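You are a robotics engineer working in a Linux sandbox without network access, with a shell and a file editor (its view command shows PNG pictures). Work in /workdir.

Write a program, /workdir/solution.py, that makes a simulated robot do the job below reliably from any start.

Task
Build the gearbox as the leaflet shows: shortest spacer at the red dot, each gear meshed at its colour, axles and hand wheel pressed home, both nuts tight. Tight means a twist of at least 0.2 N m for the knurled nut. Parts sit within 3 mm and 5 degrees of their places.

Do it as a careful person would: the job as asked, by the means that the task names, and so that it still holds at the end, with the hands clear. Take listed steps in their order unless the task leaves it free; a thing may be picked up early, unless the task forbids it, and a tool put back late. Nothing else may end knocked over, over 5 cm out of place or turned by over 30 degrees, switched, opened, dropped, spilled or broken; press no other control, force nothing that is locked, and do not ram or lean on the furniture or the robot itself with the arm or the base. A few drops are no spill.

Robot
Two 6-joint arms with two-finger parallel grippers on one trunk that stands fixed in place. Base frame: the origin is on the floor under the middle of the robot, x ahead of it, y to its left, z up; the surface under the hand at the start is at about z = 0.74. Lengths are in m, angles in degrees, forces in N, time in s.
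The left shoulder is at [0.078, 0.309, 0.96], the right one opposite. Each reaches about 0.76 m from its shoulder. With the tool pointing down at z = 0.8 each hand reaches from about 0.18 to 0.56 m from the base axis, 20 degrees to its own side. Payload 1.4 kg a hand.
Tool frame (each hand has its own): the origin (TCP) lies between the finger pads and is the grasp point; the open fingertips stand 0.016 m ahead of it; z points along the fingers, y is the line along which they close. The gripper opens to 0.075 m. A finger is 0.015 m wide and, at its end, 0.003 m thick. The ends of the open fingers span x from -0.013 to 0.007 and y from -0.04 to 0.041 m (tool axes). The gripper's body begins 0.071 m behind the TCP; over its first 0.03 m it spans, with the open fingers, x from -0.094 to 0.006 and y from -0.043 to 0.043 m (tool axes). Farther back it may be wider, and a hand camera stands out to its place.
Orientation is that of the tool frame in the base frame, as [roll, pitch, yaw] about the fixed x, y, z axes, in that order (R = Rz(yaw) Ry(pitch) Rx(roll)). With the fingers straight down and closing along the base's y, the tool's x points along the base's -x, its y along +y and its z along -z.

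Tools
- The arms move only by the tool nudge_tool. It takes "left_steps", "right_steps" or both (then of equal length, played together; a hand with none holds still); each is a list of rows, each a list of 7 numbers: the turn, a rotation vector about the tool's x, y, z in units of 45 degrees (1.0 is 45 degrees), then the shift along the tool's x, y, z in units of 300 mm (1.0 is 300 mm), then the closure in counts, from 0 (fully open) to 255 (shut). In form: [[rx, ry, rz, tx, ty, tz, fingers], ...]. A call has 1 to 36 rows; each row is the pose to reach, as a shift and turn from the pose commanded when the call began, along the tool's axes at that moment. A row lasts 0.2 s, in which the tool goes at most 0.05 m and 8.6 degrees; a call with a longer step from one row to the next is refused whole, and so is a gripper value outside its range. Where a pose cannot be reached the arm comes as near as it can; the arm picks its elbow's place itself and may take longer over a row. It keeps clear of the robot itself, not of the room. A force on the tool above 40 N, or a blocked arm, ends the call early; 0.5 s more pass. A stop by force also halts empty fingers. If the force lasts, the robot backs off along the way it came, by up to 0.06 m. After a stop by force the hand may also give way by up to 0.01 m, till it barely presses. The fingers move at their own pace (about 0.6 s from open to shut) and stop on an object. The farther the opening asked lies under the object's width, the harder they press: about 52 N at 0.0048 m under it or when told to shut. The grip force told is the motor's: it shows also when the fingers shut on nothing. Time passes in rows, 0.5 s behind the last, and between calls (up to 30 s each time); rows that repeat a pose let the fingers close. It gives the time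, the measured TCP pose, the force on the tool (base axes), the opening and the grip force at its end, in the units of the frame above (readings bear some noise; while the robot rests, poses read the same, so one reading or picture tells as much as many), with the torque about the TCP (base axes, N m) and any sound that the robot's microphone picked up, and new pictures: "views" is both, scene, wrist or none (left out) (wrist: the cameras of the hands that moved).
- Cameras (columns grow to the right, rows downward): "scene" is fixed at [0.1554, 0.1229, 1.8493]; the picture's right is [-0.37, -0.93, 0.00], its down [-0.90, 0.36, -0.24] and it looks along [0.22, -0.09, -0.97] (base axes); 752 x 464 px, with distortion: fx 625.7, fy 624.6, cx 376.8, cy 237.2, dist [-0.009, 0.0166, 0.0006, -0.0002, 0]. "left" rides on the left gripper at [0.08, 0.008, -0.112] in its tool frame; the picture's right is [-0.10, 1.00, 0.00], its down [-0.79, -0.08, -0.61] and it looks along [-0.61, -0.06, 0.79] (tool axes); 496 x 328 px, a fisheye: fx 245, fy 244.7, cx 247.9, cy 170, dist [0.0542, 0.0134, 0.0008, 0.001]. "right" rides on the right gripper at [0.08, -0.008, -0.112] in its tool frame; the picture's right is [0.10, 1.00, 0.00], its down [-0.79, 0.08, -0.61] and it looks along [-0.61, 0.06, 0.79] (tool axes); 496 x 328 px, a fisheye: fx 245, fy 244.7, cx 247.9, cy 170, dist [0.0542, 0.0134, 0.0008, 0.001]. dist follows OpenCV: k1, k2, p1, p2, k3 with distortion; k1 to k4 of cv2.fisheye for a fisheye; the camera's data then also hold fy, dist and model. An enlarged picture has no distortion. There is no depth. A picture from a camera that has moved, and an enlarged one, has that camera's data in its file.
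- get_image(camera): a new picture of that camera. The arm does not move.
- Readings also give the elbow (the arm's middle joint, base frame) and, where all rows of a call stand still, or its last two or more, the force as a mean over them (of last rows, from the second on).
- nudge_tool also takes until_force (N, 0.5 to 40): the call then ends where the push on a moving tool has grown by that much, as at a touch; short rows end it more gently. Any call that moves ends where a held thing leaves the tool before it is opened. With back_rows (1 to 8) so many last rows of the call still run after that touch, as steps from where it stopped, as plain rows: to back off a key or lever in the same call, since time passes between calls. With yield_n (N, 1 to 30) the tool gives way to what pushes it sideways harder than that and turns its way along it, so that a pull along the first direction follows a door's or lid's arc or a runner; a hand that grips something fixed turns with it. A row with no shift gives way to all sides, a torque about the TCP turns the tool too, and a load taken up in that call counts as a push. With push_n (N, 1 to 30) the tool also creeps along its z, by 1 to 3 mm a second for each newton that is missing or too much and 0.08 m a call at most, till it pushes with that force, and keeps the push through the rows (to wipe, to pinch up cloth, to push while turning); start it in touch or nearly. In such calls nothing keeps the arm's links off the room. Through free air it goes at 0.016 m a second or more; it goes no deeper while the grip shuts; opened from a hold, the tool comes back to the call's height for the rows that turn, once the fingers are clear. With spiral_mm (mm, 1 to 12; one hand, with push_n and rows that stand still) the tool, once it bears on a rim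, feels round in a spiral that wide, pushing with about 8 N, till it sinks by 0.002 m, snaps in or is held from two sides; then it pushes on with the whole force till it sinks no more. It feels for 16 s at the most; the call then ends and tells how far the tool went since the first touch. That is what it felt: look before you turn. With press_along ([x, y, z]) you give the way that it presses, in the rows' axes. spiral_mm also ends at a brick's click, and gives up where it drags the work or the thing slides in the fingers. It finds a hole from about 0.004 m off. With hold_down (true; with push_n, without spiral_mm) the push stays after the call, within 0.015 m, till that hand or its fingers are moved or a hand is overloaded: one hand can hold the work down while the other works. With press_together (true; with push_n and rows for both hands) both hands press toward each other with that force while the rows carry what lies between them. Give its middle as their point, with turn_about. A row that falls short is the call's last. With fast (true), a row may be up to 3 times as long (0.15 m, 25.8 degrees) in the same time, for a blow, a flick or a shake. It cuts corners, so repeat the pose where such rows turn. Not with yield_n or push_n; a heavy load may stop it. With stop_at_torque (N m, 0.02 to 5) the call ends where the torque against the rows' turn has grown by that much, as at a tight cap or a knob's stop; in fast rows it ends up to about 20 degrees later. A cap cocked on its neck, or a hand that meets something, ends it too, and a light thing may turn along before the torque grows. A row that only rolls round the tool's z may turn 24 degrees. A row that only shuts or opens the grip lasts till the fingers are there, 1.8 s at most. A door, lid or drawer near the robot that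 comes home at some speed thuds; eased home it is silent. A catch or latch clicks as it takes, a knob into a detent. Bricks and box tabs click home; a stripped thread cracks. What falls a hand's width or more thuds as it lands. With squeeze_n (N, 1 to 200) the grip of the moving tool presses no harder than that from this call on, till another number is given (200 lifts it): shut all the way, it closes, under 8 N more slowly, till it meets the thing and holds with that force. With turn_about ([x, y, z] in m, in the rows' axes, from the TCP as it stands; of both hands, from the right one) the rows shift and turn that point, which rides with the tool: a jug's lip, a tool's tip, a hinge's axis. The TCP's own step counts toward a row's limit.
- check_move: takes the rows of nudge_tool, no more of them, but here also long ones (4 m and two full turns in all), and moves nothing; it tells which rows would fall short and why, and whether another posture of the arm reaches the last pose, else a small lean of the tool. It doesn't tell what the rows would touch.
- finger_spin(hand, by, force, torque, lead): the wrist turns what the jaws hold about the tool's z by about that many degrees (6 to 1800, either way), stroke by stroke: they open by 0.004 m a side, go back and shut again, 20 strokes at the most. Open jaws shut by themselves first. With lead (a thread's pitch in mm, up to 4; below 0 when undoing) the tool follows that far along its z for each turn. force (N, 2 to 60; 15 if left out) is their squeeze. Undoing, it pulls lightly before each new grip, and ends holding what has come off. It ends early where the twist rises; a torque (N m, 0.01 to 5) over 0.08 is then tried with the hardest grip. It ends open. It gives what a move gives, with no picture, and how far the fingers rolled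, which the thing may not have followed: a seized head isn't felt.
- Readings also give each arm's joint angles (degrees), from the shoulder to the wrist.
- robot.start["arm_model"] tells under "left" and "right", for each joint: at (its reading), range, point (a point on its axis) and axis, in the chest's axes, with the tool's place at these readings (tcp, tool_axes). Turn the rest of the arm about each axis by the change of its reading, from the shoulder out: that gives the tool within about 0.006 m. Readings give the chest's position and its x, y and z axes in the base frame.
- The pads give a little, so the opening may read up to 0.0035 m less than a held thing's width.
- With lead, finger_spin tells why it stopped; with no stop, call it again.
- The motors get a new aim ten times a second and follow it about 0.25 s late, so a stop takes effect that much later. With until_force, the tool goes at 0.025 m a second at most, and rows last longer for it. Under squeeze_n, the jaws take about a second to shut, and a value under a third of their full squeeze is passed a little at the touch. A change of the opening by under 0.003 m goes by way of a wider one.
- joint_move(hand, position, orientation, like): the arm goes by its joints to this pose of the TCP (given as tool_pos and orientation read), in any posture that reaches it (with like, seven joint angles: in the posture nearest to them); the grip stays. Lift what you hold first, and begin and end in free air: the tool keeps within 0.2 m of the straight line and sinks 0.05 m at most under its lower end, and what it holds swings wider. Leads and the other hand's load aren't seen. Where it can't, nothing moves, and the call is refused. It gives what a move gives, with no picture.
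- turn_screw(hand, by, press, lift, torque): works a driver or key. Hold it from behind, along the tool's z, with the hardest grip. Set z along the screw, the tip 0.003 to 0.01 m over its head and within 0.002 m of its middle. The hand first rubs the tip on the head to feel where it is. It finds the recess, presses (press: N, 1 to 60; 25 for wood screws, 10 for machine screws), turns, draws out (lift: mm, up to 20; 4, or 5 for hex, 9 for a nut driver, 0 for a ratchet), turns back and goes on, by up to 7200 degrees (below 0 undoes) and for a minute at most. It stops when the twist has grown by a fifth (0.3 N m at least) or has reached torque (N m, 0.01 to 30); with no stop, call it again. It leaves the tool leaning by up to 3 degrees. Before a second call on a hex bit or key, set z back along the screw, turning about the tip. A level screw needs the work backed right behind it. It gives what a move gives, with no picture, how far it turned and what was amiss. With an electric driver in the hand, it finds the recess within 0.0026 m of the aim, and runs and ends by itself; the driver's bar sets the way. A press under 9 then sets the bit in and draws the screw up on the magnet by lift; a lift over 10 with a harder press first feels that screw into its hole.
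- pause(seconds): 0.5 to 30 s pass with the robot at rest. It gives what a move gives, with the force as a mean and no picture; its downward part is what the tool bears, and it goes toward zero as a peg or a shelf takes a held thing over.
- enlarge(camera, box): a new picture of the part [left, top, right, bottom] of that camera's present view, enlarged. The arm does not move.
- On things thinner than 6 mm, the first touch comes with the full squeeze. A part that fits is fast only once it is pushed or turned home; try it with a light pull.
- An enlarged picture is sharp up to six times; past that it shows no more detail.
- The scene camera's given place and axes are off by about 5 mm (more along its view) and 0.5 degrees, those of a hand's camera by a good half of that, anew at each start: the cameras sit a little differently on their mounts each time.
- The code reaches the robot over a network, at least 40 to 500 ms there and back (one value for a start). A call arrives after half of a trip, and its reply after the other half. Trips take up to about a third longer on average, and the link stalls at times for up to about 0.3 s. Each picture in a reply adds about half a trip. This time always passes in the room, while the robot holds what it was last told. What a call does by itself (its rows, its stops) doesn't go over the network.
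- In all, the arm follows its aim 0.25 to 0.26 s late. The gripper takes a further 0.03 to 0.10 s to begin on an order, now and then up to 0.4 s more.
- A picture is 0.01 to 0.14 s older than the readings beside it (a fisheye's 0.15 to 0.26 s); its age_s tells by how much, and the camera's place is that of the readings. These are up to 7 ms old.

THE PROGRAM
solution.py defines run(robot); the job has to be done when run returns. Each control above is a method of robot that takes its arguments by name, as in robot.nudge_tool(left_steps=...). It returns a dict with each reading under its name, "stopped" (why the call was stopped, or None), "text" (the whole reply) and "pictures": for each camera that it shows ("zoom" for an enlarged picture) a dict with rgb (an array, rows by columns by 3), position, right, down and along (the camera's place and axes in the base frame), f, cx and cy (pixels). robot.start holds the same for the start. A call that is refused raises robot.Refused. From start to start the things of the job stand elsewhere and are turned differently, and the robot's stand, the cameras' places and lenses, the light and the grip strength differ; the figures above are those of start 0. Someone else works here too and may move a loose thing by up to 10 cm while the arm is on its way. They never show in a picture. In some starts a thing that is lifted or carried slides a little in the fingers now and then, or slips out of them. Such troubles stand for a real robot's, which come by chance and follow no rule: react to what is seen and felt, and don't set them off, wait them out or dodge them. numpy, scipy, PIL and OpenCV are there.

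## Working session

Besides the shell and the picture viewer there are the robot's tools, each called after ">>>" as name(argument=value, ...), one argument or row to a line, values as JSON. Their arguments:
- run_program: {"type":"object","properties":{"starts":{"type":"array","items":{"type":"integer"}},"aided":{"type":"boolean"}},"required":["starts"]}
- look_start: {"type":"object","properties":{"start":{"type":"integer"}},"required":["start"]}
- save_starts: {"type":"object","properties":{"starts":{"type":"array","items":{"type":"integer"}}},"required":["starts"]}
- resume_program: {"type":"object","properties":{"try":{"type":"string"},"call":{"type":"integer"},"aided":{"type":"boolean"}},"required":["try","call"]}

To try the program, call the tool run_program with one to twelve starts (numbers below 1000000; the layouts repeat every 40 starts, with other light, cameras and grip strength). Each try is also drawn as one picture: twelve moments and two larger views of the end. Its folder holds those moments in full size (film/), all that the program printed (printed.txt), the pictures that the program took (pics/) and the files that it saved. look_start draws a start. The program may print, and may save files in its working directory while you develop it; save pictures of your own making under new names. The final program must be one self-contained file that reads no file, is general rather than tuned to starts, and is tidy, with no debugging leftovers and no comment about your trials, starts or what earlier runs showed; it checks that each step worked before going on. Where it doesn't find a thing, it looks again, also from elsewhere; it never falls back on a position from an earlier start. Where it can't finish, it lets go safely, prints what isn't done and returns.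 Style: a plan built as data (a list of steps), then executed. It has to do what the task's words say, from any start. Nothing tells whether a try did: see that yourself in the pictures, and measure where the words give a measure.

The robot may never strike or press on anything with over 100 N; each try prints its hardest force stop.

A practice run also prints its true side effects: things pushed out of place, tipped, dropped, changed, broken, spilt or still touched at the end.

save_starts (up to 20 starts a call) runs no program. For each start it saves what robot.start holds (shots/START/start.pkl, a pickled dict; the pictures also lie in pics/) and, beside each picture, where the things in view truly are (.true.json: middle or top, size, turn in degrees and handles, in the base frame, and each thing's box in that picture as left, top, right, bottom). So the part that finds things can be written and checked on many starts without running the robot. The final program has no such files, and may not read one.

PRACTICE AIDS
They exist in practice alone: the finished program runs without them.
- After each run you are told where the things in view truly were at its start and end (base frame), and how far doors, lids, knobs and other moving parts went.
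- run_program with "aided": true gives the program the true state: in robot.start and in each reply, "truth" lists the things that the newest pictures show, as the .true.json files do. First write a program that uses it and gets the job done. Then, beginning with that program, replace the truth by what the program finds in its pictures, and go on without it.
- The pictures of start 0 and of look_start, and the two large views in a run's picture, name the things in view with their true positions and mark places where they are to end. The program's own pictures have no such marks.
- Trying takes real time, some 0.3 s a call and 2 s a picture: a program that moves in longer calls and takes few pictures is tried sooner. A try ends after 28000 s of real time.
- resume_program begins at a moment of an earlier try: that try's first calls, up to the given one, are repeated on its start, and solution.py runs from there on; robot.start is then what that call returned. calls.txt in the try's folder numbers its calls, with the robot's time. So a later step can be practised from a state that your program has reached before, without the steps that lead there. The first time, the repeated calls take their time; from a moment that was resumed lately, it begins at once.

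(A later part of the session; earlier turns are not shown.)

```bash
cd /workdir; ls; ls src dev runs; wc -l src/*.py dev/*.py
```

```text
dev
mont.py
pics
runs
shots
solution.py
src
start0
dev:
__pycache__
build.py
em0.py
em1.py
em2.py
fing0.py
lib0.py
pnp.pkl
pnp0.py
rec.py
replay.py
sol.py
viz.py
x_survey.py

runs:
002_start0
003_start0
004_start0
004_start12
004_start18
005_start9
006_start0
006_start12
006_start18
007_start0
007_start12
007_start18
008_start0

src:
10_base.py
20_arm.py
30_vision.py
40_shapes.py
50_calib.py
60_bench.py
  142 src/10_base.py
  204 src/20_arm.py
  229 src/30_vision.py
   70 src/40_shapes.py
   73 src/50_calib.py
  135 src/60_bench.py
    6 dev/build.py
   27 dev/em0.py
   30 dev/em1.py
   32 dev/em2.py
   51 dev/fing0.py
   44 dev/lib0.py
   68 dev/pnp0.py
   13 dev/rec.py
   22 dev/replay.py
  851 dev/sol.py
   10 dev/viz.py
   19 dev/x_survey.py
 2026 total
```

```bash
cd /workdir; cat src/10_base.py src/20_arm.py
```

```text
"""Builds the gearbox with two arms, guided by the hand cameras.

The arms are first calibrated against the base plate, then the bench is surveyed, and the steps
of PLAN are carried out one by one, each checked in pictures before the next begins.
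Lengths are in mm, angles in radians, and poses are 4 x 4 matrices in the robot's base frame.
"""
import itertools
from collections import namedtuple

import cv2
import numpy as np
from scipy.spatial import ConvexHull
from scipy.spatial.transform import Rotation

DEG = np.pi / 180
TABLE = 740.0                   # heights of the bench top and of a tray's floor
TRAY = 744.0
PLATE = 20.0                    # thickness of the base plate
AXLE_X = (-60.45, -20.15, 20.15, 60.45)     # along the plate, from the red dot to the orange one
STUD_X = (-108.0, 108.0)
STUD_TOP = 84.0                 # heights over the plate
AXLE_TOP = 70.0
UP = np.array([0.0, 0.0, 1.0])


class Trouble(Exception):
    """A step did not work out as it should."""


# ---------------------------------------------------------------- geometry

def rot(vector):
    return cv2.Rodrigues(np.asarray(vector, float))[0]


def rotvec(matrix):
    return Rotation.from_matrix(matrix[:3, :3]).as_rotvec()


def pose(place=(0, 0, 0), turn=None):
    result = np.eye(4)
    result[:3, 3] = place
    if turn is not None:
        result[:3, :3] = turn
    return result


def upright(x, y, z, yaw=0.0):
    return pose((x, y, z), rot(yaw * UP))


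def twist(six):
    """The pose made of a shift (first three numbers) and a rotation vector (last three)."""
    return pose(six[:3], rot(six[3:]))


def untwist(matrix):
    return np.r_[matrix[:3, 3], rotvec(matrix)]


def inv(matrix):
    return pose(-matrix[:3, :3].T @ matrix[:3, 3], matrix[:3, :3].T)


def carry(matrix, points):
    return np.asarray(points, float) @ matrix[:3, :3].T + matrix[:3, 3]


def raised(matrix, height):
    return pose(height * UP) @ matrix


def turned(matrix, vector, about):
    """The pose turned by a rotation vector about a point, both given in the base frame."""
    return pose(about, rot(vector)) @ pose(-np.asarray(about)) @ matrix


def yaw_of(matrix):
    return np.arctan2(matrix[1, 0], matrix[0, 0])


def tilt_of(matrix):
    return np.arccos(np.clip(matrix[2, 2], -1, 1))


def wrap(angle, period=2 * np.pi):
    return (angle + period / 2) % period - period / 2


def norm(vectors):
    return np.linalg.norm(vectors, axis=-1)


def unit(vectors):
    return vectors / (norm(vectors)[..., None] + 1e-12)


def radial(angles):
    angles = np.asarray(angles, float)
    return np.stack([np.cos(angles), np.sin(angles), np.zeros_like(angles)], -1)


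def span(reach, step):
    count = int(round(reach / step))
    return step * np.arange(-count, count + 1)


def grid(*axes):
    return np.stack(np.meshgrid(*axes, indexing="ij"), -1).reshape(-1, len(axes)).astype(float)


class Solid:
    """A convex body, for telling what hides or touches what."""

    def __init__(self, corners):
        self.corners = np.asarray(corners, float)
        planes = np.unique(ConvexHull(self.corners).equations.round(6), axis=0)
        self.normals, self.offsets = planes[:, :3], planes[:, 3]

    def distance(self, points):
        return (points @ self.normals.T + self.offsets).max(-1)

    def blocks(self, eye, points, beyond=-0.8):
        """Whether the line of sight to each point, lengthened by `beyond`, meets the body."""
        rays = points - eye
        length = norm(rays)
        rate = (rays / length[:, None]) @ self.normals.T
        cross = -(self.normals @ eye + self.offsets) / np.where(rate == 0, 1e-12, rate)
        enter = np.where(rate < 0, cross, 0).max(1)
        leave = np.where(rate < 0, np.inf, cross).min(1)
        return enter < np.minimum(leave, length + beyond)


def block(xs, ys, zs):
    return Solid(grid(xs, ys, zs))


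def drum(radius, low, high, x=0.0):
    ring = radius * radial(np.arange(16) * np.pi / 8)
    return Solid(np.vstack([ring + (x, 0, low), ring + (x, 0, high)]))


# ---------------------------------------------------------------- the arms

# The arm with its upper arm upright and its forearm level, from the foot of the first joint.
JOINT_POINTS = np.array([[0, 0, 0], [20, 0, 40.9], [20, 0, 304.9], [265, 0, 364.9],
                         [265, 0, 290.9], [265, 0, 290.9]])
JOINT_AXES = np.array([[0, 0, 1], [0, 1, 0], [0, 1, 0], [0, 1, 0], [1, 0, 0], [0, 0, 1]], float)
JOINT_RANGE = DEG * np.array([[-120, 120], [-60, 118], [-70, 85], [-178, -2], [-88, 88],
                              [-118, 118]])
TOOL_DOWN = np.diag([-1.0, 1.0, -1.0])
TOOL_AT_ZERO = pose((221, 0, 124.6), TOOL_DOWN)
LINK_MASS = np.array([0.1, 1.2, 0.9, 0.45, 0.35, 0.7])
LINK_MIDDLE = np.array([[20, 0, 41], [20, 0, 173], [142, 0, 335], [285, 0, 328], [265, 0, 256],
                        [265, 0, 225]])
FULL_OPEN = 75.0
FINGERTIP = 14.5                # how far the fingers stand ahead of the tool's origin

# What an arm's readings leave out, each with its usual value and its spread: joint offsets, sag
# for each N m, the camera's shift and turn on its mount, and the shift and turn of the whole arm.
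ERROR_MEAN = np.r_[np.zeros(6), DEG * np.array([0.045, 0.06, 0.45, 1.1]), np.zeros(9),
                   DEG * np.array([0, -0.8, 0])]
ERROR_SPREAD = np.r_[DEG * np.array([0.7, 1, 1, 4, 4, 4]), DEG * np.array([0.02, 0.06, 0.2, 0.5]),
                     [3, 3, 3], [0.3 * DEG] * 3, [12, 12, 8], DEG * np.array([0.2, 0.5, 0.1])]
MOUNT_ERROR = slice(10, 16)


def link_poses(angles, foot):
    links, link = [], pose(foot)
    for angle, point, axis in zip(angles, JOINT_POINTS, JOINT_AXES):
        turn = rot(angle * axis)
        link = link @ pose(point - turn @ point, turn)
        links.append(link)
    return np.array(links)


def forward(angles, foot):
    return link_poses(angles, foot)[-1] @ TOOL_AT_ZERO


def inverse(tool, foot):
    """The joint angles for a tool pose; out of reach, the elbow comes out straight."""
    wrist = carry(tool, (-44, 0, -166.3)) - foot
    swing = np.arctan2(wrist[1], wrist[0])
    local = rot(-swing * UP) @ tool[:3, :3] @ TOOL_DOWN
    pitch = np.arctan2(local[0, 2], local[2, 2])
    out = np.hypot(wrist[0], wrist[1]) + 74 * np.sin(pitch) - 20
    high = wrist[2] + 74 * np.cos(pitch) - 40.9
    upper, fore = 264.0, np.hypot(245, 60)
    bend = np.arccos(np.clip((out ** 2 + high ** 2 - upper ** 2 - fore ** 2) / (2 * upper * fore),
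                             -1, 1))
    shoulder = np.arctan2(out, high) - np.arctan2(fore * np.sin(bend), upper + fore * np.cos(bend))
    elbow = bend - np.arctan2(245, 60)
    return np.array([swing, shoulder, elbow, pitch - shoulder - elbow,
                     -np.arcsin(np.clip(local[1, 2], -1, 1)), np.arctan2(local[1, 0], local[1, 1])])


def joint_room(angles):
    return np.minimum(angles - JOINT_RANGE[:, 0], JOINT_RANGE[:, 1] - angles).min()


def gravity_torques(links):
    turns, places = links[:, :3, :3], links[:, :3, 3]
    middles, points, axes = (np.einsum("nij,nj->ni", turns, v)
                             for v in (LINK_MIDDLE, JOINT_POINTS, JOINT_AXES))
    lever = np.cumsum((LINK_MASS[:, None] * (middles + places))[::-1], 0)[::-1] \
        - np.cumsum(LINK_MASS[::-1])[::-1, None] * (points + places)
    return 9.81e-3 * (lever[:, 0] * axes[:, 1] - lever[:, 1] * axes[:, 0])


def true_tool(read, foot, error):
    """Where the tool really is when it is read at this pose."""
    angles = inverse(read, foot)
    links = link_poses(angles, foot)
    bent = angles + error[:6] + np.r_[0, error[6:10], 0] * gravity_torques(links)
    return pose(foot) @ twist(error[16:]) @ link_poses(bent, np.zeros(3))[-1] @ inv(links[-1]) @ read


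def tool_turn(yaw, lean=0.0):
    """Fingers down, the camera facing toward `yaw`, the fingertips leant that way by `lean`."""
    return rot(yaw * UP) @ TOOL_DOWN @ rot((0, -lean, 0))


def finger(side, *levels):
    """A piece of a finger, from (z, back edge, inner face, outer face) at each level."""
    return Solid([(x, side * y, z) for z, back, inner, outer in levels
                  for x in (back, 5.7) for y in (inner, outer)])


FINGER_LEVELS = ((FINGERTIP, -5.3, 0, 2.8), (-14.5, -31.3, 0.3, 8), (-44, -60, 2, 21),
                 (-50, -94, 0, 25), (-68, -94, 0, 28))
FINGERS = {side: [finger(side, *FINGER_LEVELS[i:i + 2]) for i in range(4)] for side in (-1, 1)}
HAND_BODY = [block((-94, 7), (-52, 52), (-62, -86)), drum(31, -200, -86, x=-44),
             block((-90, -44), (-20, 20), (-115, -86))]
CAMERA_STALK = block((-15, 94), (-21, 21), (-126, -98))
WRIST_MOTOR = block((235, 365), (-35, 35), (258, 400))


def hand_solids(tool, width):
    solids = [(tool, solid) for solid in HAND_BODY]
    for side, pieces in FINGERS.items():
        at = tool @ pose((0, side * width / 2, 0))
        solids += [(at, piece) for piece in pieces]
    return solids


class Hand:
    """One arm with its gripper and camera. Its poses are true ones unless named `read`."""

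    def __init__(self, robot, name):
        self.robot, self.name = robot, name
        model, start = robot.start["arm_model"][name], robot.start
        self.side = np.sign(model["point"][0][1])
        chest = 1000 * np.round(start["chest position"], 3)
        self.foot = chest + 1000 * np.array(model["point"][0])
        self.lens = start["pictures"][name]
        self.error = ERROR_MEAN.copy()
        self.white = np.ones(3)         # the colour in which its camera shows white
        self.note(start)
        self.read = pose(chest + 1000 * np.array(model["tcp"]),
                         rot(rotvec(np.array(model["tool_axes"]).T)))
        self.read_mount = inv(self.read) @ camera_pose(self.lens)
        self.aim = self.read            # the pose last commanded, as it would be read
        self.opening = self.width       # the opening last commanded
        self.holds = None               # the part in the fingers, and its pose in the tool's frame
        self.grip = None

    def note(self, reply):
        self.reply = reply
        self.read = pose(1000 * np.array(reply[self.name + "_tool_pos"]), Rotation.from_euler(
            "xyz", reply[self.name + "_orientation"], degrees=True).as_matrix())
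        self.width = 1000 * reply[self.name + "_grip_width"]
        self.force = np.array(reply.get(self.name + "_mean force", reply[self.name + "_ft_force"]))
        return reply

    @property
    def tool(self):
        return true_tool(self.read, self.foot, self.error)

    @property
    def mount(self):
        return self.read_mount @ twist(self.error[MOUNT_ERROR])

    def reading_for(self, tool):
        read = tool
        for _ in range(4):
            read = read @ inv(true_tool(read, self.foot, self.error)) @ tool
        return read

    def angles_for(self, tool):
        """Close to the joint angles that would be read with the tool at this pose."""
        mounted = inv(pose(self.foot) @ twist(self.error[16:])) @ tool
        sag = np.r_[0, self.error[6:10], 0] * (0, 10, 5, 0.3, 0, 0)
        return inverse(mounted, np.zeros(3)) - self.error[:6] - sag

    def room(self, *tools):
        """How far the nearest joint stays from its end at these poses."""
        return min(joint_room(self.angles_for(tool)) for tool in tools)

    def bearing(self, point):
        return np.arctan2(point[1] - self.foot[1], point[0] - self.foot[0])

    def send(self, aims, opening=None, **options):
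        """Plays commanded poses, one to a row. Gives why the arm was stopped, or None."""
        if opening is not None:
            self.opening = float(np.clip(opening, 0, FULL_OPEN))
        closure = 255 * (1 - self.opening / FULL_OPEN)
        for first in range(0, len(aims), 36):
            chunk = aims[first:first + 36]
            steps = [untwist(inv(self.aim) @ aim) for aim in chunk]
            rows = [np.r_[s[3:] / (45 * DEG), s[:3] / 300, closure].tolist() for s in steps]
            reply = self.note(self.robot.nudge_tool(**{self.name + "_steps": rows}, **options))
            gave_way = reply["stopped"] or "push_n" in options or "yield_n" in options
            self.aim = self.read if gave_way else chunk[-1]
            if reply["stopped"]:
                return reply["stopped"]
        return None

    def move(self, *tools, step=25.0, opening=None, **options):
        """Goes in straight lines through these poses, by `step` mm to a row at the most."""
        aims, last = [], self.aim
        for tool in tools:
            way = untwist(inv(last) @ self.reading_for(tool))
            count = 1 + int(max(norm(way[:3]) / step, norm(way[3:]) / min(7 * DEG, step * DEG)))
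            aims += [last @ twist(way * (i + 1) / count) for i in range(count)]
            last = aims[-1]
        return self.send(aims, opening, **options)

    def fingers(self, opening, **options):
        self.send([self.aim], opening, **options)

    def look(self, points=None, margin=4.0):
        """A picture: the whole view, or enlarged round these points of the base frame."""
        if points is None:
            data = self.robot.get_image(camera=self.name)["pictures"][self.name]
        else:
            pixels = lens_pixels(self.lens, carry(inv(self.tool @ self.mount), points))
            size = np.array(self.lens["rgb"].shape[1::-1])
            half = np.minimum(np.maximum(np.ptp(pixels, axis=0) / 2 + margin, 42), size / 2)
            middle = np.clip((pixels.min(0) + pixels.max(0)) / 2, half, size - half)
            box = [int(round(v)) for v in np.r_[middle - half, middle + half]]
            data = self.robot.enlarge(camera=self.name, box=box)["pictures"]["zoom"]
        self.read = camera_pose(data) @ inv(self.read_mount)
        return Picture(data, self)
```

```bash
cd /workdir; cat src/30_vision.py src/40_shapes.py
```

```text
# ---------------------------------------------------------------- pictures

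# Hue, its half width (degrees) and the least saturation of each paint, with white made neutral.
PAINTS = {"red": (0, 11, 0.55), "orange": (22, 10, 0.62), "brass": (39, 9, 0.68),
          "yellow": (51, 8, 0.68), "green": (125, 30, 0.35), "teal": (180, 20, 0.35),
          "blue": (220, 20, 0.4), "purple": (272, 24, 0.3)}


def camera_pose(data):
    axes = np.array([data["right"], data["down"], data["along"]], float).T
    return pose(1000 * np.array(data["position"]), rot(rotvec(axes)))


def lens_pixels(lens, points):
    """Pixels of points given in the camera's frame."""
    if lens.get("model") == "fisheye":
        off = np.hypot(points[..., 0], points[..., 1]) + 1e-9
        angle = np.arctan2(off, points[..., 2])
        scale = angle * np.polyval(np.r_[lens["dist"][::-1], 1], angle ** 2) / off
    else:
        scale = 1 / np.maximum(points[..., 2], 1e-3)
    return points[..., :2] * scale[..., None] * (lens["f"], lens.get("fy", lens["f"])) \
        + (lens["cx"], lens["cy"])


def sample(image, pixels):
    """Values of an image at an (n, m, 2) array of pixels."""
    pixels = np.clip(pixels, -9, 9999).astype(np.float32)
    return np.concatenate([cv2.remap(image, pixels[i:i + 30000], None, cv2.INTER_LINEAR,
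                                     borderMode=cv2.BORDER_REPLICATE)
                           for i in range(0, len(pixels), 30000)])


def ramp(values, low, high):
    return np.clip((values - low) / (high - low), 0, 1)


def hidden(eye, points, solids, beyond=-0.8):
    """Which points lie behind any of these (pose, solid) pairs."""
    result = np.zeros(len(points), bool)
    for at, solid in solids:
        back = inv(at)
        result |= solid.blocks(carry(back, eye), carry(back, points), beyond)
    return result


class Picture:
    """A hand camera's picture, with the pose from which it was taken."""

    def __init__(self, data, hand):
        self.lens, self.hand, self.read, self.width = data, hand, hand.read, hand.width
        self.rgb = cv2.GaussianBlur(data["rgb"].astype(np.float32), (0, 0), 0.7)
        self.size = np.array(self.rgb.shape[1::-1])
        self.keys = {}
        self.place()

    def place(self, shift=(0, 0, 0)):
        self.tool = pose(shift) @ true_tool(self.read, self.hand.foot, self.hand.error)
        self.camera = self.tool @ self.hand.mount
        self.eye = self.camera[:3, 3]

    def pixels(self, points):
        return lens_pixels(self.lens, carry(inv(self.camera), points))

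    def pixel_size(self, point):
        return norm(point - self.eye) / self.lens["f"]

    def shows(self, points, solids=()):
        pixels = self.pixels(points)
        inside = ((pixels > 2) & (pixels < self.size - 3)).all(-1)
        return inside & ~hidden(self.eye, points, hand_solids(self.tool, self.width) + list(solids))

    def key(self, paint):
        """An image that is about one higher on things of this paint than beside them."""
        if paint not in self.keys:
            rgb = (self.rgb / self.hand.white).astype(np.float32)
            if paint == "white":
                key = 3 * np.log(rgb.min(2) + 10)
            elif paint == "black":
                key = -2 * np.log(rgb.max(2) + 10)
            else:
                hue, saturation, value = cv2.split(cv2.cvtColor(rgb, cv2.COLOR_RGB2HSV))
                middle, half, least = PAINTS[paint]
                key = ramp(np.abs(wrap(hue - middle, 360)), half + 2, half - 2) \
                    * ramp(saturation, least - 0.06, least + 0.06) * ramp(value, 12, 24)
            self.keys[paint] = key.astype(np.float32)
        return self.keys[paint]


# Points of edges, the way each edge runs, the way out of the thing, and whether it is its outline.
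Edges = namedtuple("Edges", "points along outward outline")
Fit = namedtuple("Fit", "pose support information")


def joined(pieces):
    return Edges(*(np.concatenate(column) for column in zip(*pieces)))


def chosen(edges, mask):
    return Edges(*(column[mask] for column in edges))


def line_edges(start, end, outward, step=2.0, outline=True):
    start, end = np.asarray(start, float), np.asarray(end, float)
    count = max(1, int(round(norm(end - start) / step)))
    points = start + (np.arange(count)[:, None] + 0.5) / count * (end - start)
    return Edges(points, np.tile(unit(end - start), (count, 1)),
                 np.tile(unit(np.asarray(outward, float)), (count, 1)), np.full(count, outline))


def ring_edges(middle, radius, hole=False, outline=True, arc=(0, 2 * np.pi)):
    count = max(3, int((14 + 2 * radius) * (arc[1] - arc[0]) / (2 * np.pi)))
    out = radial(arc[0] + (np.arange(count) + 0.5) / count * (arc[1] - arc[0]))
    return Edges(middle + radius * out, np.cross(UP, out), -out if hole else out,
                 np.full(count, outline))


def plate_edges(length, width, corner, height, step=4.0):
    pieces, x, y = [], length / 2, width / 2
    for quarter, (i, j) in enumerate(((1, 1), (-1, 1), (-1, -1), (1, -1))):
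        pieces.append(ring_edges((i * (x - corner), j * (y - corner), height), corner,
                                 arc=(quarter * np.pi / 2, (quarter + 1) * np.pi / 2)))
    for s in (-1, 1):
        pieces.append(line_edges((corner - x, s * y, height), (x - corner, s * y, height),
                                 (0, s, 0), step))
        pieces.append(line_edges((s * x, corner - y, height), (s * x, y - corner, height),
                                 (s, 0, 0), step))
    return joined(pieces)


def edges_in_view(picture, shape, at, solids):
    """The shape's edges that the picture shows, their pixels, and their outward normals there."""
    edges = shape.edges(carry(inv(at), picture.eye))
    edges = chosen(edges, picture.shows(carry(at, edges.points), solids))
    pixels, ahead, outside = (picture.pixels(carry(at, edges.points + 0.05 * way))
                              for way in (0, edges.along, edges.outward))
    normals = unit((ahead - pixels)[:, ::-1] * (1, -1))
    normals *= np.where(((outside - pixels) * normals).sum(1) < 0, -1, 1)[:, None]
    return edges, pixels, normals


def outline_scores(picture, shape, at, shifts, slack, solids=()):
    """How well the outline shows (up to 1) with the shape shifted by each of `shifts`, and how
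    many of its points are in view. An edge counts if it lies within `slack` of its place."""
    edges, _, normals = edges_in_view(picture, shape.plain, at, solids)
    keep = np.flatnonzero(edges.outline)
    if len(keep) < 6:
        return np.zeros(len(shifts)), 0
    some = keep[np.linspace(0, len(keep) - 1, min(len(keep), 90)).astype(int)]
    pixels = picture.pixels(carry(at, edges.points[some]) + shifts[:, None])
    across = max(1.3, slack / picture.pixel_size(at[:3, 3])) * normals[some]
    if shape.paint == "steel":
        inner, outer = (np.log(sample(picture.rgb, pixels + s * across) + 10) for s in (-1, 1))
        contrast = np.tanh(3 * norm(inner - outer))
    else:
        key = picture.key(shape.paint)
        contrast = np.clip(sample(key, pixels - across) - sample(key, pixels + across), -1, 1)
    return contrast.mean(1), len(keep)


def best_shift(pictures, shape, at, shifts, slack, solids=()):
    """The shifted pose whose outline shows best over all pictures, and its score."""
    total, weight = np.zeros(len(shifts)), 1e-9
    for picture in pictures:
        scores, count = outline_scores(picture, shape, at, shifts, slack, solids)
        total += count * scores
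        weight += count
    best = np.argmax(total)
    return pose(shifts[best]) @ at, total[best] / weight


def find_edges(picture, shape, edges, pixels, normals, reach):
    """How far out along its normal each edge is seen (pixels), and whether it is seen at all."""
    steps = span(reach + 1.5, 0.5)
    places = pixels[:, None] + steps[:, None] * normals[:, None]
    colours = sample(picture.rgb, places)
    change = norm(colours[:, 4:] - colours[:, :-4])
    strength = change / (colours[:, 2:-2].max(2) + 25)
    if shape.paint != "steel":
        key = sample(picture.key(shape.paint), places[:, :-4] - 1.5 * normals[:, None]) \
            - sample(picture.key(shape.paint), places[:, 4:] + 1.5 * normals[:, None])
        strength *= np.where(edges.outline[:, None], ramp(key, 0, 0.3), 1)
    peak = (change[:, 1:-1] >= change[:, :-2]) & (change[:, 1:-1] > change[:, 2:])
    merit = peak * np.tanh(strength[:, 1:-1] / 0.25) * (1 - 0.4 * (steps[3:-3] / reach) ** 2)
    row, best = np.arange(len(pixels)), merit.argmax(1) + 1
    before, here, after = (change[row, best + i] for i in (-1, 0, 1))
    between = np.clip(0.5 * (before - after) / np.minimum(before - 2 * here + after, -1e-6), -1, 1)
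    return steps[2:-2][best] + 0.5 * between, peak[row, best - 1] & (strength[row, best] > 0.07)


def fit(pictures, shape, at, spread, reaches, solids=(), play=0.3):
    """Fits the shape's pose to its edges. `spread` says how far it may shift along and turn about
    its own axes, `reaches` how far edges are sought in each round, and `play` by how much the
    pictures may disagree. The support is the share of the edges in view that were found."""
    size = 6 + 2 * len(pictures)
    weak = np.r_[spread, [play if len(pictures) > 1 else 1e-4] * (size - 6)]
    prior = np.diag(1 / np.maximum(weak, 1e-6) ** 2)
    state = np.zeros(size)
    for reach in reaches:
        now, rows, misses, grains, total = at @ twist(state[:6]), [], [], [], 0
        for i, picture in enumerate(pictures):
            edges, pixels, normals = edges_in_view(picture, shape, now, solids)
            if len(pixels) < 4:
                continue
            grain, own = picture.pixel_size(now[:3, 3]), slice(6 + 2 * i, 8 + 2 * i)
            width = max(2.0, reach / grain)
            miss, seen = find_edges(picture, shape, edges, pixels + state[own] / grain, normals, width)
            row = np.zeros((len(pixels), size))
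            row[:, own] = normals / grain
            for j, nudge in enumerate(1e-4 * np.eye(6)):
                moved = picture.pixels(carry(at @ twist(state[:6] + nudge), edges.points))
                row[:, j] = ((moved - pixels) * normals).sum(1) / 1e-4
            rows.append(row[seen])
            misses.append(miss[seen])
            grains.append(np.full(seen.sum(), width / 4))
            total += len(pixels)
        if total < 10:
            return Fit(at, 0.0, np.zeros((6, 6)))
        rows, misses, grains = (np.concatenate(v) for v in (rows, misses, grains))
        change = np.zeros(size)
        for soft in (4, 2, 1.5, 1, 1, 1):
            weights = 1 / ((soft * grains) ** 2 + (misses - rows @ change) ** 2)
            information = rows.T @ (weights[:, None] * rows)
            change = np.linalg.solve(information + prior, rows.T @ (weights * misses) - prior @ state)
        state += change
    support = (np.abs(misses - rows @ change) < 2 * grains).sum() / total
    return Fit(at @ twist(state[:6]), support, information[:6, :6])


# ---------------------------------------------------------------- shapes

class Shape:
    """A rigid thing: its paint, its convex pieces, and the edges that it shows to an eye."""

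    def __init__(self, paint, solids, edges=None):
        self.paint, self.solids, self.fixed_edges = paint, solids, edges
        self.corners = np.vstack([solid.corners for solid in solids])
        self.height = self.corners[:, 2].max()
        self.plain = self               # the same without fine detail, for searching

    def all_edges(self, eye):
        return self.fixed_edges

    def edges(self, eye):
        edges = self.all_edges(eye)
        own = [(np.eye(4), solid) for solid in self.solids]
        return chosen(edges, ~hidden(eye, edges.points + 0.1 * edges.outward, own))


class Round(Shape):
    """A stack of drums (radius, foot, top) on one axis, with a bore from the top."""

    def __init__(self, paint, drums, bore=0.0):
        super().__init__(paint, [drum(*d) for d in drums])
        self.drums, self.bore = drums, bore
        self.radius = max(d[0] for d in drums)

    def all_edges(self, eye):
        pieces, facing = [], np.arctan2(eye[1], eye[0])
        for radius, foot, top in self.drums:
            half = np.arccos(min(1.0, radius / np.hypot(eye[0], eye[1])))
            near, far = (facing - half, facing + half), (facing + half, facing - half + 2 * np.pi)
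            for level, open_face in ((top, eye[2] > top), (foot, eye[2] < foot)):
                if open_face:
                    pieces.append(ring_edges(level * UP, radius, arc=far))
                if half > 0:
                    pieces.append(ring_edges(level * UP, radius, outline=not open_face, arc=near))
            for out in radial(near) if half > 0 else ():
                pieces.append(line_edges(radius * out + foot * UP, radius * out + top * UP, out))
        if self.bore:
            face = self.height if eye[2] > 0 else 0
            pieces.append(ring_edges(face * UP, self.bore, hole=True, outline=False))
        edges = joined(pieces)
        own = [(np.eye(4), solid) for solid in self.solids]
        backed = hidden(eye, edges.points + 0.6 * edges.outward, own, beyond=200)
        return edges._replace(outline=edges.outline & ~backed)


def finger_edges(width):
    pieces = []
    for side in (-1, 1):
        def at(x, thick, z):
            return x, side * (width / 2 + thick), z
        pieces += [line_edges(at(5.7, 3.0, 12), at(5.7, 7.9, -14.5), (0, side, 0)),
                   line_edges(at(5.7, 7.9, -14.5), at(5.7, 18.7, -40), (0, side, 0)),
                   line_edges(at(-6.9, 0, 12), at(-19.4, 0, -1.5), (0, -side, 0)),
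                   line_edges(at(-19.4, 0.05, -1.5), at(-47.4, 2.05, -32), (0, -side, 0)),
                   line_edges(at(5.7, 0.4, 13.7), at(5.7, 2.2, 13.7), UP, 0.4)]
    return joined(pieces)


BASE = Shape("white", [block((-123, 123), (-38, 38), (-PLATE, -0.1))]
             + [drum(3, 0, STUD_TOP, x) for x in STUD_X],
             joined([plate_edges(250, 80, 12.3, 0)]
                    + [ring_edges((x, -31, 0), 5.95, hole=True) for x in AXLE_X]
                    + [ring_edges((x, 0, 0), 4.0, hole=True) for x in AXLE_X]))
BASE_RIM = Shape("white", BASE.solids[:1], plate_edges(250, 80, 12.3, 0))
```

```bash
cd /workdir; cat src/50_calib.py src/60_bench.py dev/rec.py dev/replay.py dev/x_survey.py dev/build.py dev/viz.py
```

```text
# ---------------------------------------------------------------- calibration

class Calibration:
    """What is known of both arms' errors and of the base plate's place (x, y, yaw)."""

    def __init__(self, hands):
        self.hands, size = hands, len(ERROR_MEAN)
        self.slots = {hand: np.arange(i * size, (i + 1) * size) for i, hand in enumerate(hands)}
        self.mean = np.r_[ERROR_MEAN, ERROR_MEAN, 0, 0, 0]
        self.covariance = np.diag(np.r_[ERROR_SPREAD, ERROR_SPREAD, 1e3, 1e3, 10] ** 2)
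        self.state = self.mean.copy()
        self.pending = []

    @staticmethod
    def base_pose(state):
        return upright(state[-3], state[-2], TABLE + PLATE, state[-1])

    @property
    def base(self):
        return self.base_pose(self.state)

    def base_may_have_moved(self, by, to=None):
        self.settle()
        self.covariance[-3:, -3:] += np.diag([by, by, by / 100]) ** 2
        if to is not None:
            self.state[-3:] = self.mean[-3:] = to[0, 3], to[1, 3], yaw_of(to)

    def saw_base(self, picture, found):
        hand, seen = picture.hand, inv(picture.camera) @ found.pose
        lever = np.eye(6)
        lever[:3, 3:] = np.cross(np.eye(3), carry(inv(found.pose), picture.tool[:3, 3] + 100 * UP))
        play = lever @ np.diag([0.2] * 3 + [0.06 * DEG] * 3) ** 2 @ lever.T
        noise = 2 * np.linalg.inv(found.information + 1e-6 * np.eye(6)) + play
        scale = np.linalg.inv(np.linalg.cholesky(noise))

        def miss(state):
            error = state[self.slots[hand]]
            camera = true_tool(read, hand.foot, error) @ hand.read_mount @ twist(error[MOUNT_ERROR])
            return scale @ untwist(inv(self.base_pose(state)) @ camera @ seen)
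        read = picture.read
        self.add(hand, miss)

    def saw_fingers(self, picture, found):
        hand, seen = picture.hand, inv(picture.camera) @ found.pose
        noise = 4 * np.linalg.inv(found.information + 1e-6 * np.eye(6)) \
            + np.diag([0.15, 0.05, 0.2] + [0.2 * DEG] * 3) ** 2
        scale = np.linalg.inv(np.linalg.cholesky(noise))
        self.add(hand, lambda state: scale @ untwist(
            hand.read_mount @ twist(state[self.slots[hand]][MOUNT_ERROR]) @ seen))

    def add(self, hand, miss):
        """Takes one more measurement in; those since the last `settle` are weighed afresh."""
        self.pending.append((np.r_[self.slots[hand], len(self.state) + np.arange(-3, 0)], miss))
        prior = np.linalg.inv(self.covariance)
        for _ in range(2):
            information, pull = prior.copy(), prior @ (self.mean - self.state)
            for slots, measured in self.pending:
                now = measured(self.state)
                rows = np.array([measured(self.state + nudge) - now
                                 for nudge in 1e-6 * np.eye(len(self.state))[slots]]) / 1e-6
                information[np.ix_(slots, slots)] += rows @ rows.T
                pull[slots] -= rows @ now
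            self.state = self.state + np.linalg.solve(information, pull)
        self.information = information
        for each, slots in self.slots.items():
            each.error = self.state[slots]

    def settle(self):
        if self.pending:
            self.mean, self.covariance = self.state.copy(), np.linalg.inv(self.information)
            self.pending = []


# ---------------------------------------------------------------- getting to know the bench

BASE_CORNERS = grid((-128, 128), (-43, 43), (0,))


def swing(hand, tool, **options):
    """Goes to a pose with all joints turning evenly."""
    return hand.move(*joint_path(hand, hand.tool, tool), step=40, **options)


def joint_path(hand, start, end):
    first, last = (inverse(hand.reading_for(tool), hand.foot) for tool in (start, end))
    count = 1 + int(max(np.abs(last - first).max() / (5 * DEG), norm(end[:3, 3] - start[:3, 3]) / 25))
    return [true_tool(forward(first + (last - first) * (i + 1) / count, hand.foot), hand.foot,
                      hand.error) for i in range(count)]


def post(hand, bearing, out, height, yaw=0.0, lean=0.0):
    """A pose told from the arm's foot, with angles in degrees, counted toward its own side."""
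    bearing, yaw = hand.side * bearing * DEG, hand.side * yaw * DEG
    place = np.r_[(hand.foot + out * radial(bearing))[:2], height]
    return pose(place, tool_turn(bearing + yaw, lean * DEG))


def home(hand):
    return post(hand, 35, 230, 990, -35)


def base_candidates(picture, near, reach, yaws, heights=(0,)):
    """Poses of the base plate whose outline shows best, the best first."""
    found, shifts = [], grid(span(reach, 8), span(reach, 8), heights)
    for yaw in yaws:
        found.append(best_shift([picture], BASE_RIM, upright(*near, TABLE + PLATE, yaw), shifts, 7))
    return [at for at, _ in sorted(found, key=lambda f: -f[1])[:4]]


def dot_contrast(picture, base):
    key = picture.key("white")
    plain, dotted = (sample(key, picture.pixels(carry(base, grid(AXLE_X, (y,), (0,))))[None])
                     for y in (31, -31))
    return np.median(plain - dotted)


def fit_base(picture, base, loose, solids=()):
    """Fits the plate in all six ways; it is expected within `loose` mm."""
    reaches = [r for r in (9, 9, 6, 4, 2.5) if r <= loose] + [1.5, 0.8, 0.5]
    return fit([picture], BASE, base, [2 * loose] * 3 + [loose * DEG] * 3, reaches, solids)


def search_base(picture, near, reach):
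    best = None
    for guess in base_candidates(picture, near, reach, np.arange(0, 180, 4) * DEG, (-25, 0, 25)):
        for flip in (0, np.pi):
            found = fit_base(picture, guess @ upright(0, 0, 0, flip), 10)
            if found.support > 0.55 and dot_contrast(picture, found.pose) > 0.7 \
                    and (best is None or found.support > best.support):
                best = found
    return best


def first_sight(hand, calibration):
    """Finds the base plate while the arm's errors are still unknown."""
    for bearing, out, yaw, lean in ((-35, 270, 0, 18), (-45, 300, -10, 25), (-25, 330, -20, 15),
                                    (-50, 280, 15, 10)):
        swing(hand, post(hand, bearing, out, 1030, yaw, lean), opening=FULL_OPEN)
        found = search_base(hand.look(), (450, 50), 240)
        if found is None:
            continue
        picture = hand.look(carry(found.pose, BASE_CORNERS))
        found = fit_base(picture, found.pose, 6)
        if found.support > 0.6:
            white = sample(picture.rgb, picture.pixels(
                carry(found.pose, grid(span(90, 10), (-15, 15, 25), (0,))))[None])[0]
            hand.white = np.median(white / white.mean(1, keepdims=True), 0)
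            if not calibration.state[-3:].any():
                calibration.base_may_have_moved(0, found.pose)
            calibration.saw_base(picture, found)
            return
    raise Trouble("the base plate is not to be seen")


def calibration_poses(hand, base, count):
    """Poses that show the base plate, as unlike in their joint angles as may be."""
    random, tools, angles = np.random.default_rng(0), [], []
    corners = carry(base, BASE_CORNERS)
    for _ in range(4000):
        x, y, z, yaw, lean, roll = random.uniform((-200, -60, 905, -105, -12, -14),
                                                  (20, 260, 980, 105, 35, 14))
        place = np.array([base[0, 3] + x, base[1, 3] + hand.side * y, z])
        tool = pose(place, tool_turn(hand.bearing(place) + yaw * DEG, lean * DEG)
                    @ rot((roll * DEG, 0, 0)))
        pixels = lens_pixels(hand.lens, carry(inv(tool @ hand.mount), corners))
        in_view = (pixels > (30, 15)).all() and (pixels < (465, 190)).all()
        if in_view and place[0] > 260 and hand.room(tool) > 8 * DEG:
            tools.append(tool)
            angles.append(hand.angles_for(tool) * (1.5, 1, 1, 1.5, 2, 0.8))
    gaps, taken = np.full(len(tools), np.inf), [np.argmin(norm(angles - hand.angles_for(hand.tool)))]
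    while len(taken) < count:
        gaps = np.minimum(gaps, norm(angles - angles[taken[-1]]))
        taken.append(np.argmax(gaps))
    return [tools[i] for i in taken]


def calibrate(hand, calibration):
    """Learns the arm's errors from views of the base plate and of its own fingertips."""
    first_sight(hand, calibration)
    pictures = []
    for number, tool in enumerate(calibration_poses(hand, calibration.base, 9)):
        swing(hand, tool)
        wide, base = hand.look(), calibration.base
        pictures.append(wide)
        guess = base_candidates(wide, base[:2, 3], 40, yaw_of(base) + span(8, 2) * DEG)[0]
        found = fit_base(wide, guess, 10)
        picture = hand.look(carry(found.pose, BASE_CORNERS))
        found = fit_base(picture, found.pose, 4)
        if found.support > 0.6:
            calibration.saw_base(picture, found)
    return pictures


def measure_fingers(hand, calibration):
    picture = hand.look(carry(hand.tool, grid((0,), (-48, 48), (-40, 20))))
    shape = Shape("black", [block((0, 1), (0, 1), (-201, -200))], finger_edges(picture.width))
    picture.width = 1000
    guess, _ = best_shift([picture], shape, picture.tool, grid(*[span(9, 1.5)] * 3), 1.2)
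    found = fit([picture], shape, guess, [3] * 3 + [0.4 * DEG] * 3, (2, 1.2, 0.6, 0.5))
    if found.support > 0.75:
        calibration.saw_fingers(picture, found)
    return found.support > 0.75


SURVEY = ((-30, 230, 0), (-30, 400, 15), (-5, 410, 20), (25, 400, 15), (35, 250, 0), (0, 240, 0),
          (0, 330, 8))


import pickle, time
class Recorder:
    def __init__(s,robot):
        s.robot=robot; s.start=robot.start; s.Refused=robot.Refused; s.f=open('calls.pkl','wb'); s.n=0; s.truth=robot.start.get('truth')
        pickle.dump(robot.start,s.f)
    def __getattr__(s,name):
        def call(**k):
            s.n+=1
            try: r=getattr(s.robot,name)(**k)
            except s.Refused as e:
                pickle.dump((name,k,str(e)),s.f); s.f.flush(); raise
            pickle.dump((name,k,r),s.f); s.f.flush(); s.truth=r.get('truth',s.truth); return r
        return call
import pickle, numpy as np
np.set_printoptions(precision=2,suppress=True,linewidth=200)
def load(d):
    f=open(f'/workdir/runs/{d}/calls.pkl','rb'); st=pickle.load(f); C=[]
    while True:
        try: C.append(pickle.load(f))
        except Exception: break
    return st,C
class End(BaseException): pass
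class Replay:
    class Refused(Exception): pass
    def __init__(s,d): s.start,s.C=load(d); s.n=0; s.truth=s.start.get('truth')
    def __getattr__(s,name):
        def call(**k):
            if s.n>=len(s.C): raise End('end')
            n,kk,r=s.C[s.n]
            if n!=name: raise End(f'diverged at {s.n}: {name} vs {n}')
            s.n+=1
            if isinstance(r,str): raise s.Refused(r)
            s.truth=r.get('truth',s.truth)
            return r
        return call
def run(robot):
    if not hasattr(type(robot),'Refused') or type(robot).__name__!='Replay': robot=Recorder(robot)
    np.set_printoptions(precision=2,suppress=True,linewidth=200)
    hands=[Hand(robot,'left'),Hand(robot,'right')]; cal=Calibration(hands)
    for h in hands: swing(h,home(h))
    pics=[]; out=[]
    for h in hands:
        pics+=calibrate(h,cal); ok=0
        for b,o,l in SURVEY:
            swing(h,post(h,b,o,970,0,l)); pics.append(h.look())
            if ok<2: ok+=measure_fingers(h,cal)
        swing(h,home(h)); out.append(ok)
    for p in pics: p.place()
    print(out,len(cal.pending),np.array([norm(m(cal.state)) for _,m in cal.pending]).round(1),cal.state[-3:]/(1,1,DEG))
    for h in hands: h.robot=None
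    cal.settle()
    for p in pics: p.keys={}
    pickle.dump((hands,cal,pics),open('survey.pkl','wb')) if 0 else None
    return hands,cal,pics
import glob,sys
src=''.join(open(f).read() for f in sorted(glob.glob('/workdir/src/*.py'))).rstrip('\n')+'\n'
open('/workdir/dev/sol.py','w').write(src)
if len(sys.argv)>1:
    if sys.argv[1]=='final': open('/workdir/solution.py','w').write(src)
    else: open('/workdir/solution.py','w').write(src+'\n\n'+''.join(open('/workdir/dev/'+f).read() for f in sys.argv[1:]))
import numpy as np, cv2
from PIL import Image
def grid(ims,cols,out='/tmp/a.png',size=None):
    if size: ims=[cv2.resize(i,(size,int(size*i.shape[0]/i.shape[1])),interpolation=cv2.INTER_AREA if size<i.shape[1] else cv2.INTER_CUBIC) for i in ims]
    w=max(i.shape[1] for i in ims); h=max(i.shape[0] for i in ims); rows=(len(ims)+cols-1)//cols
    m=np.zeros((rows*h,cols*w,3),np.uint8)
    for k,i in enumerate(ims):
        if i.ndim==2: i=np.dstack([i]*3)
        m[(k//cols)*h:(k//cols)*h+i.shape[0],(k%cols)*w:(k%cols)*w+i.shape[1]]=i
    Image.fromarray(m).save(out)
```

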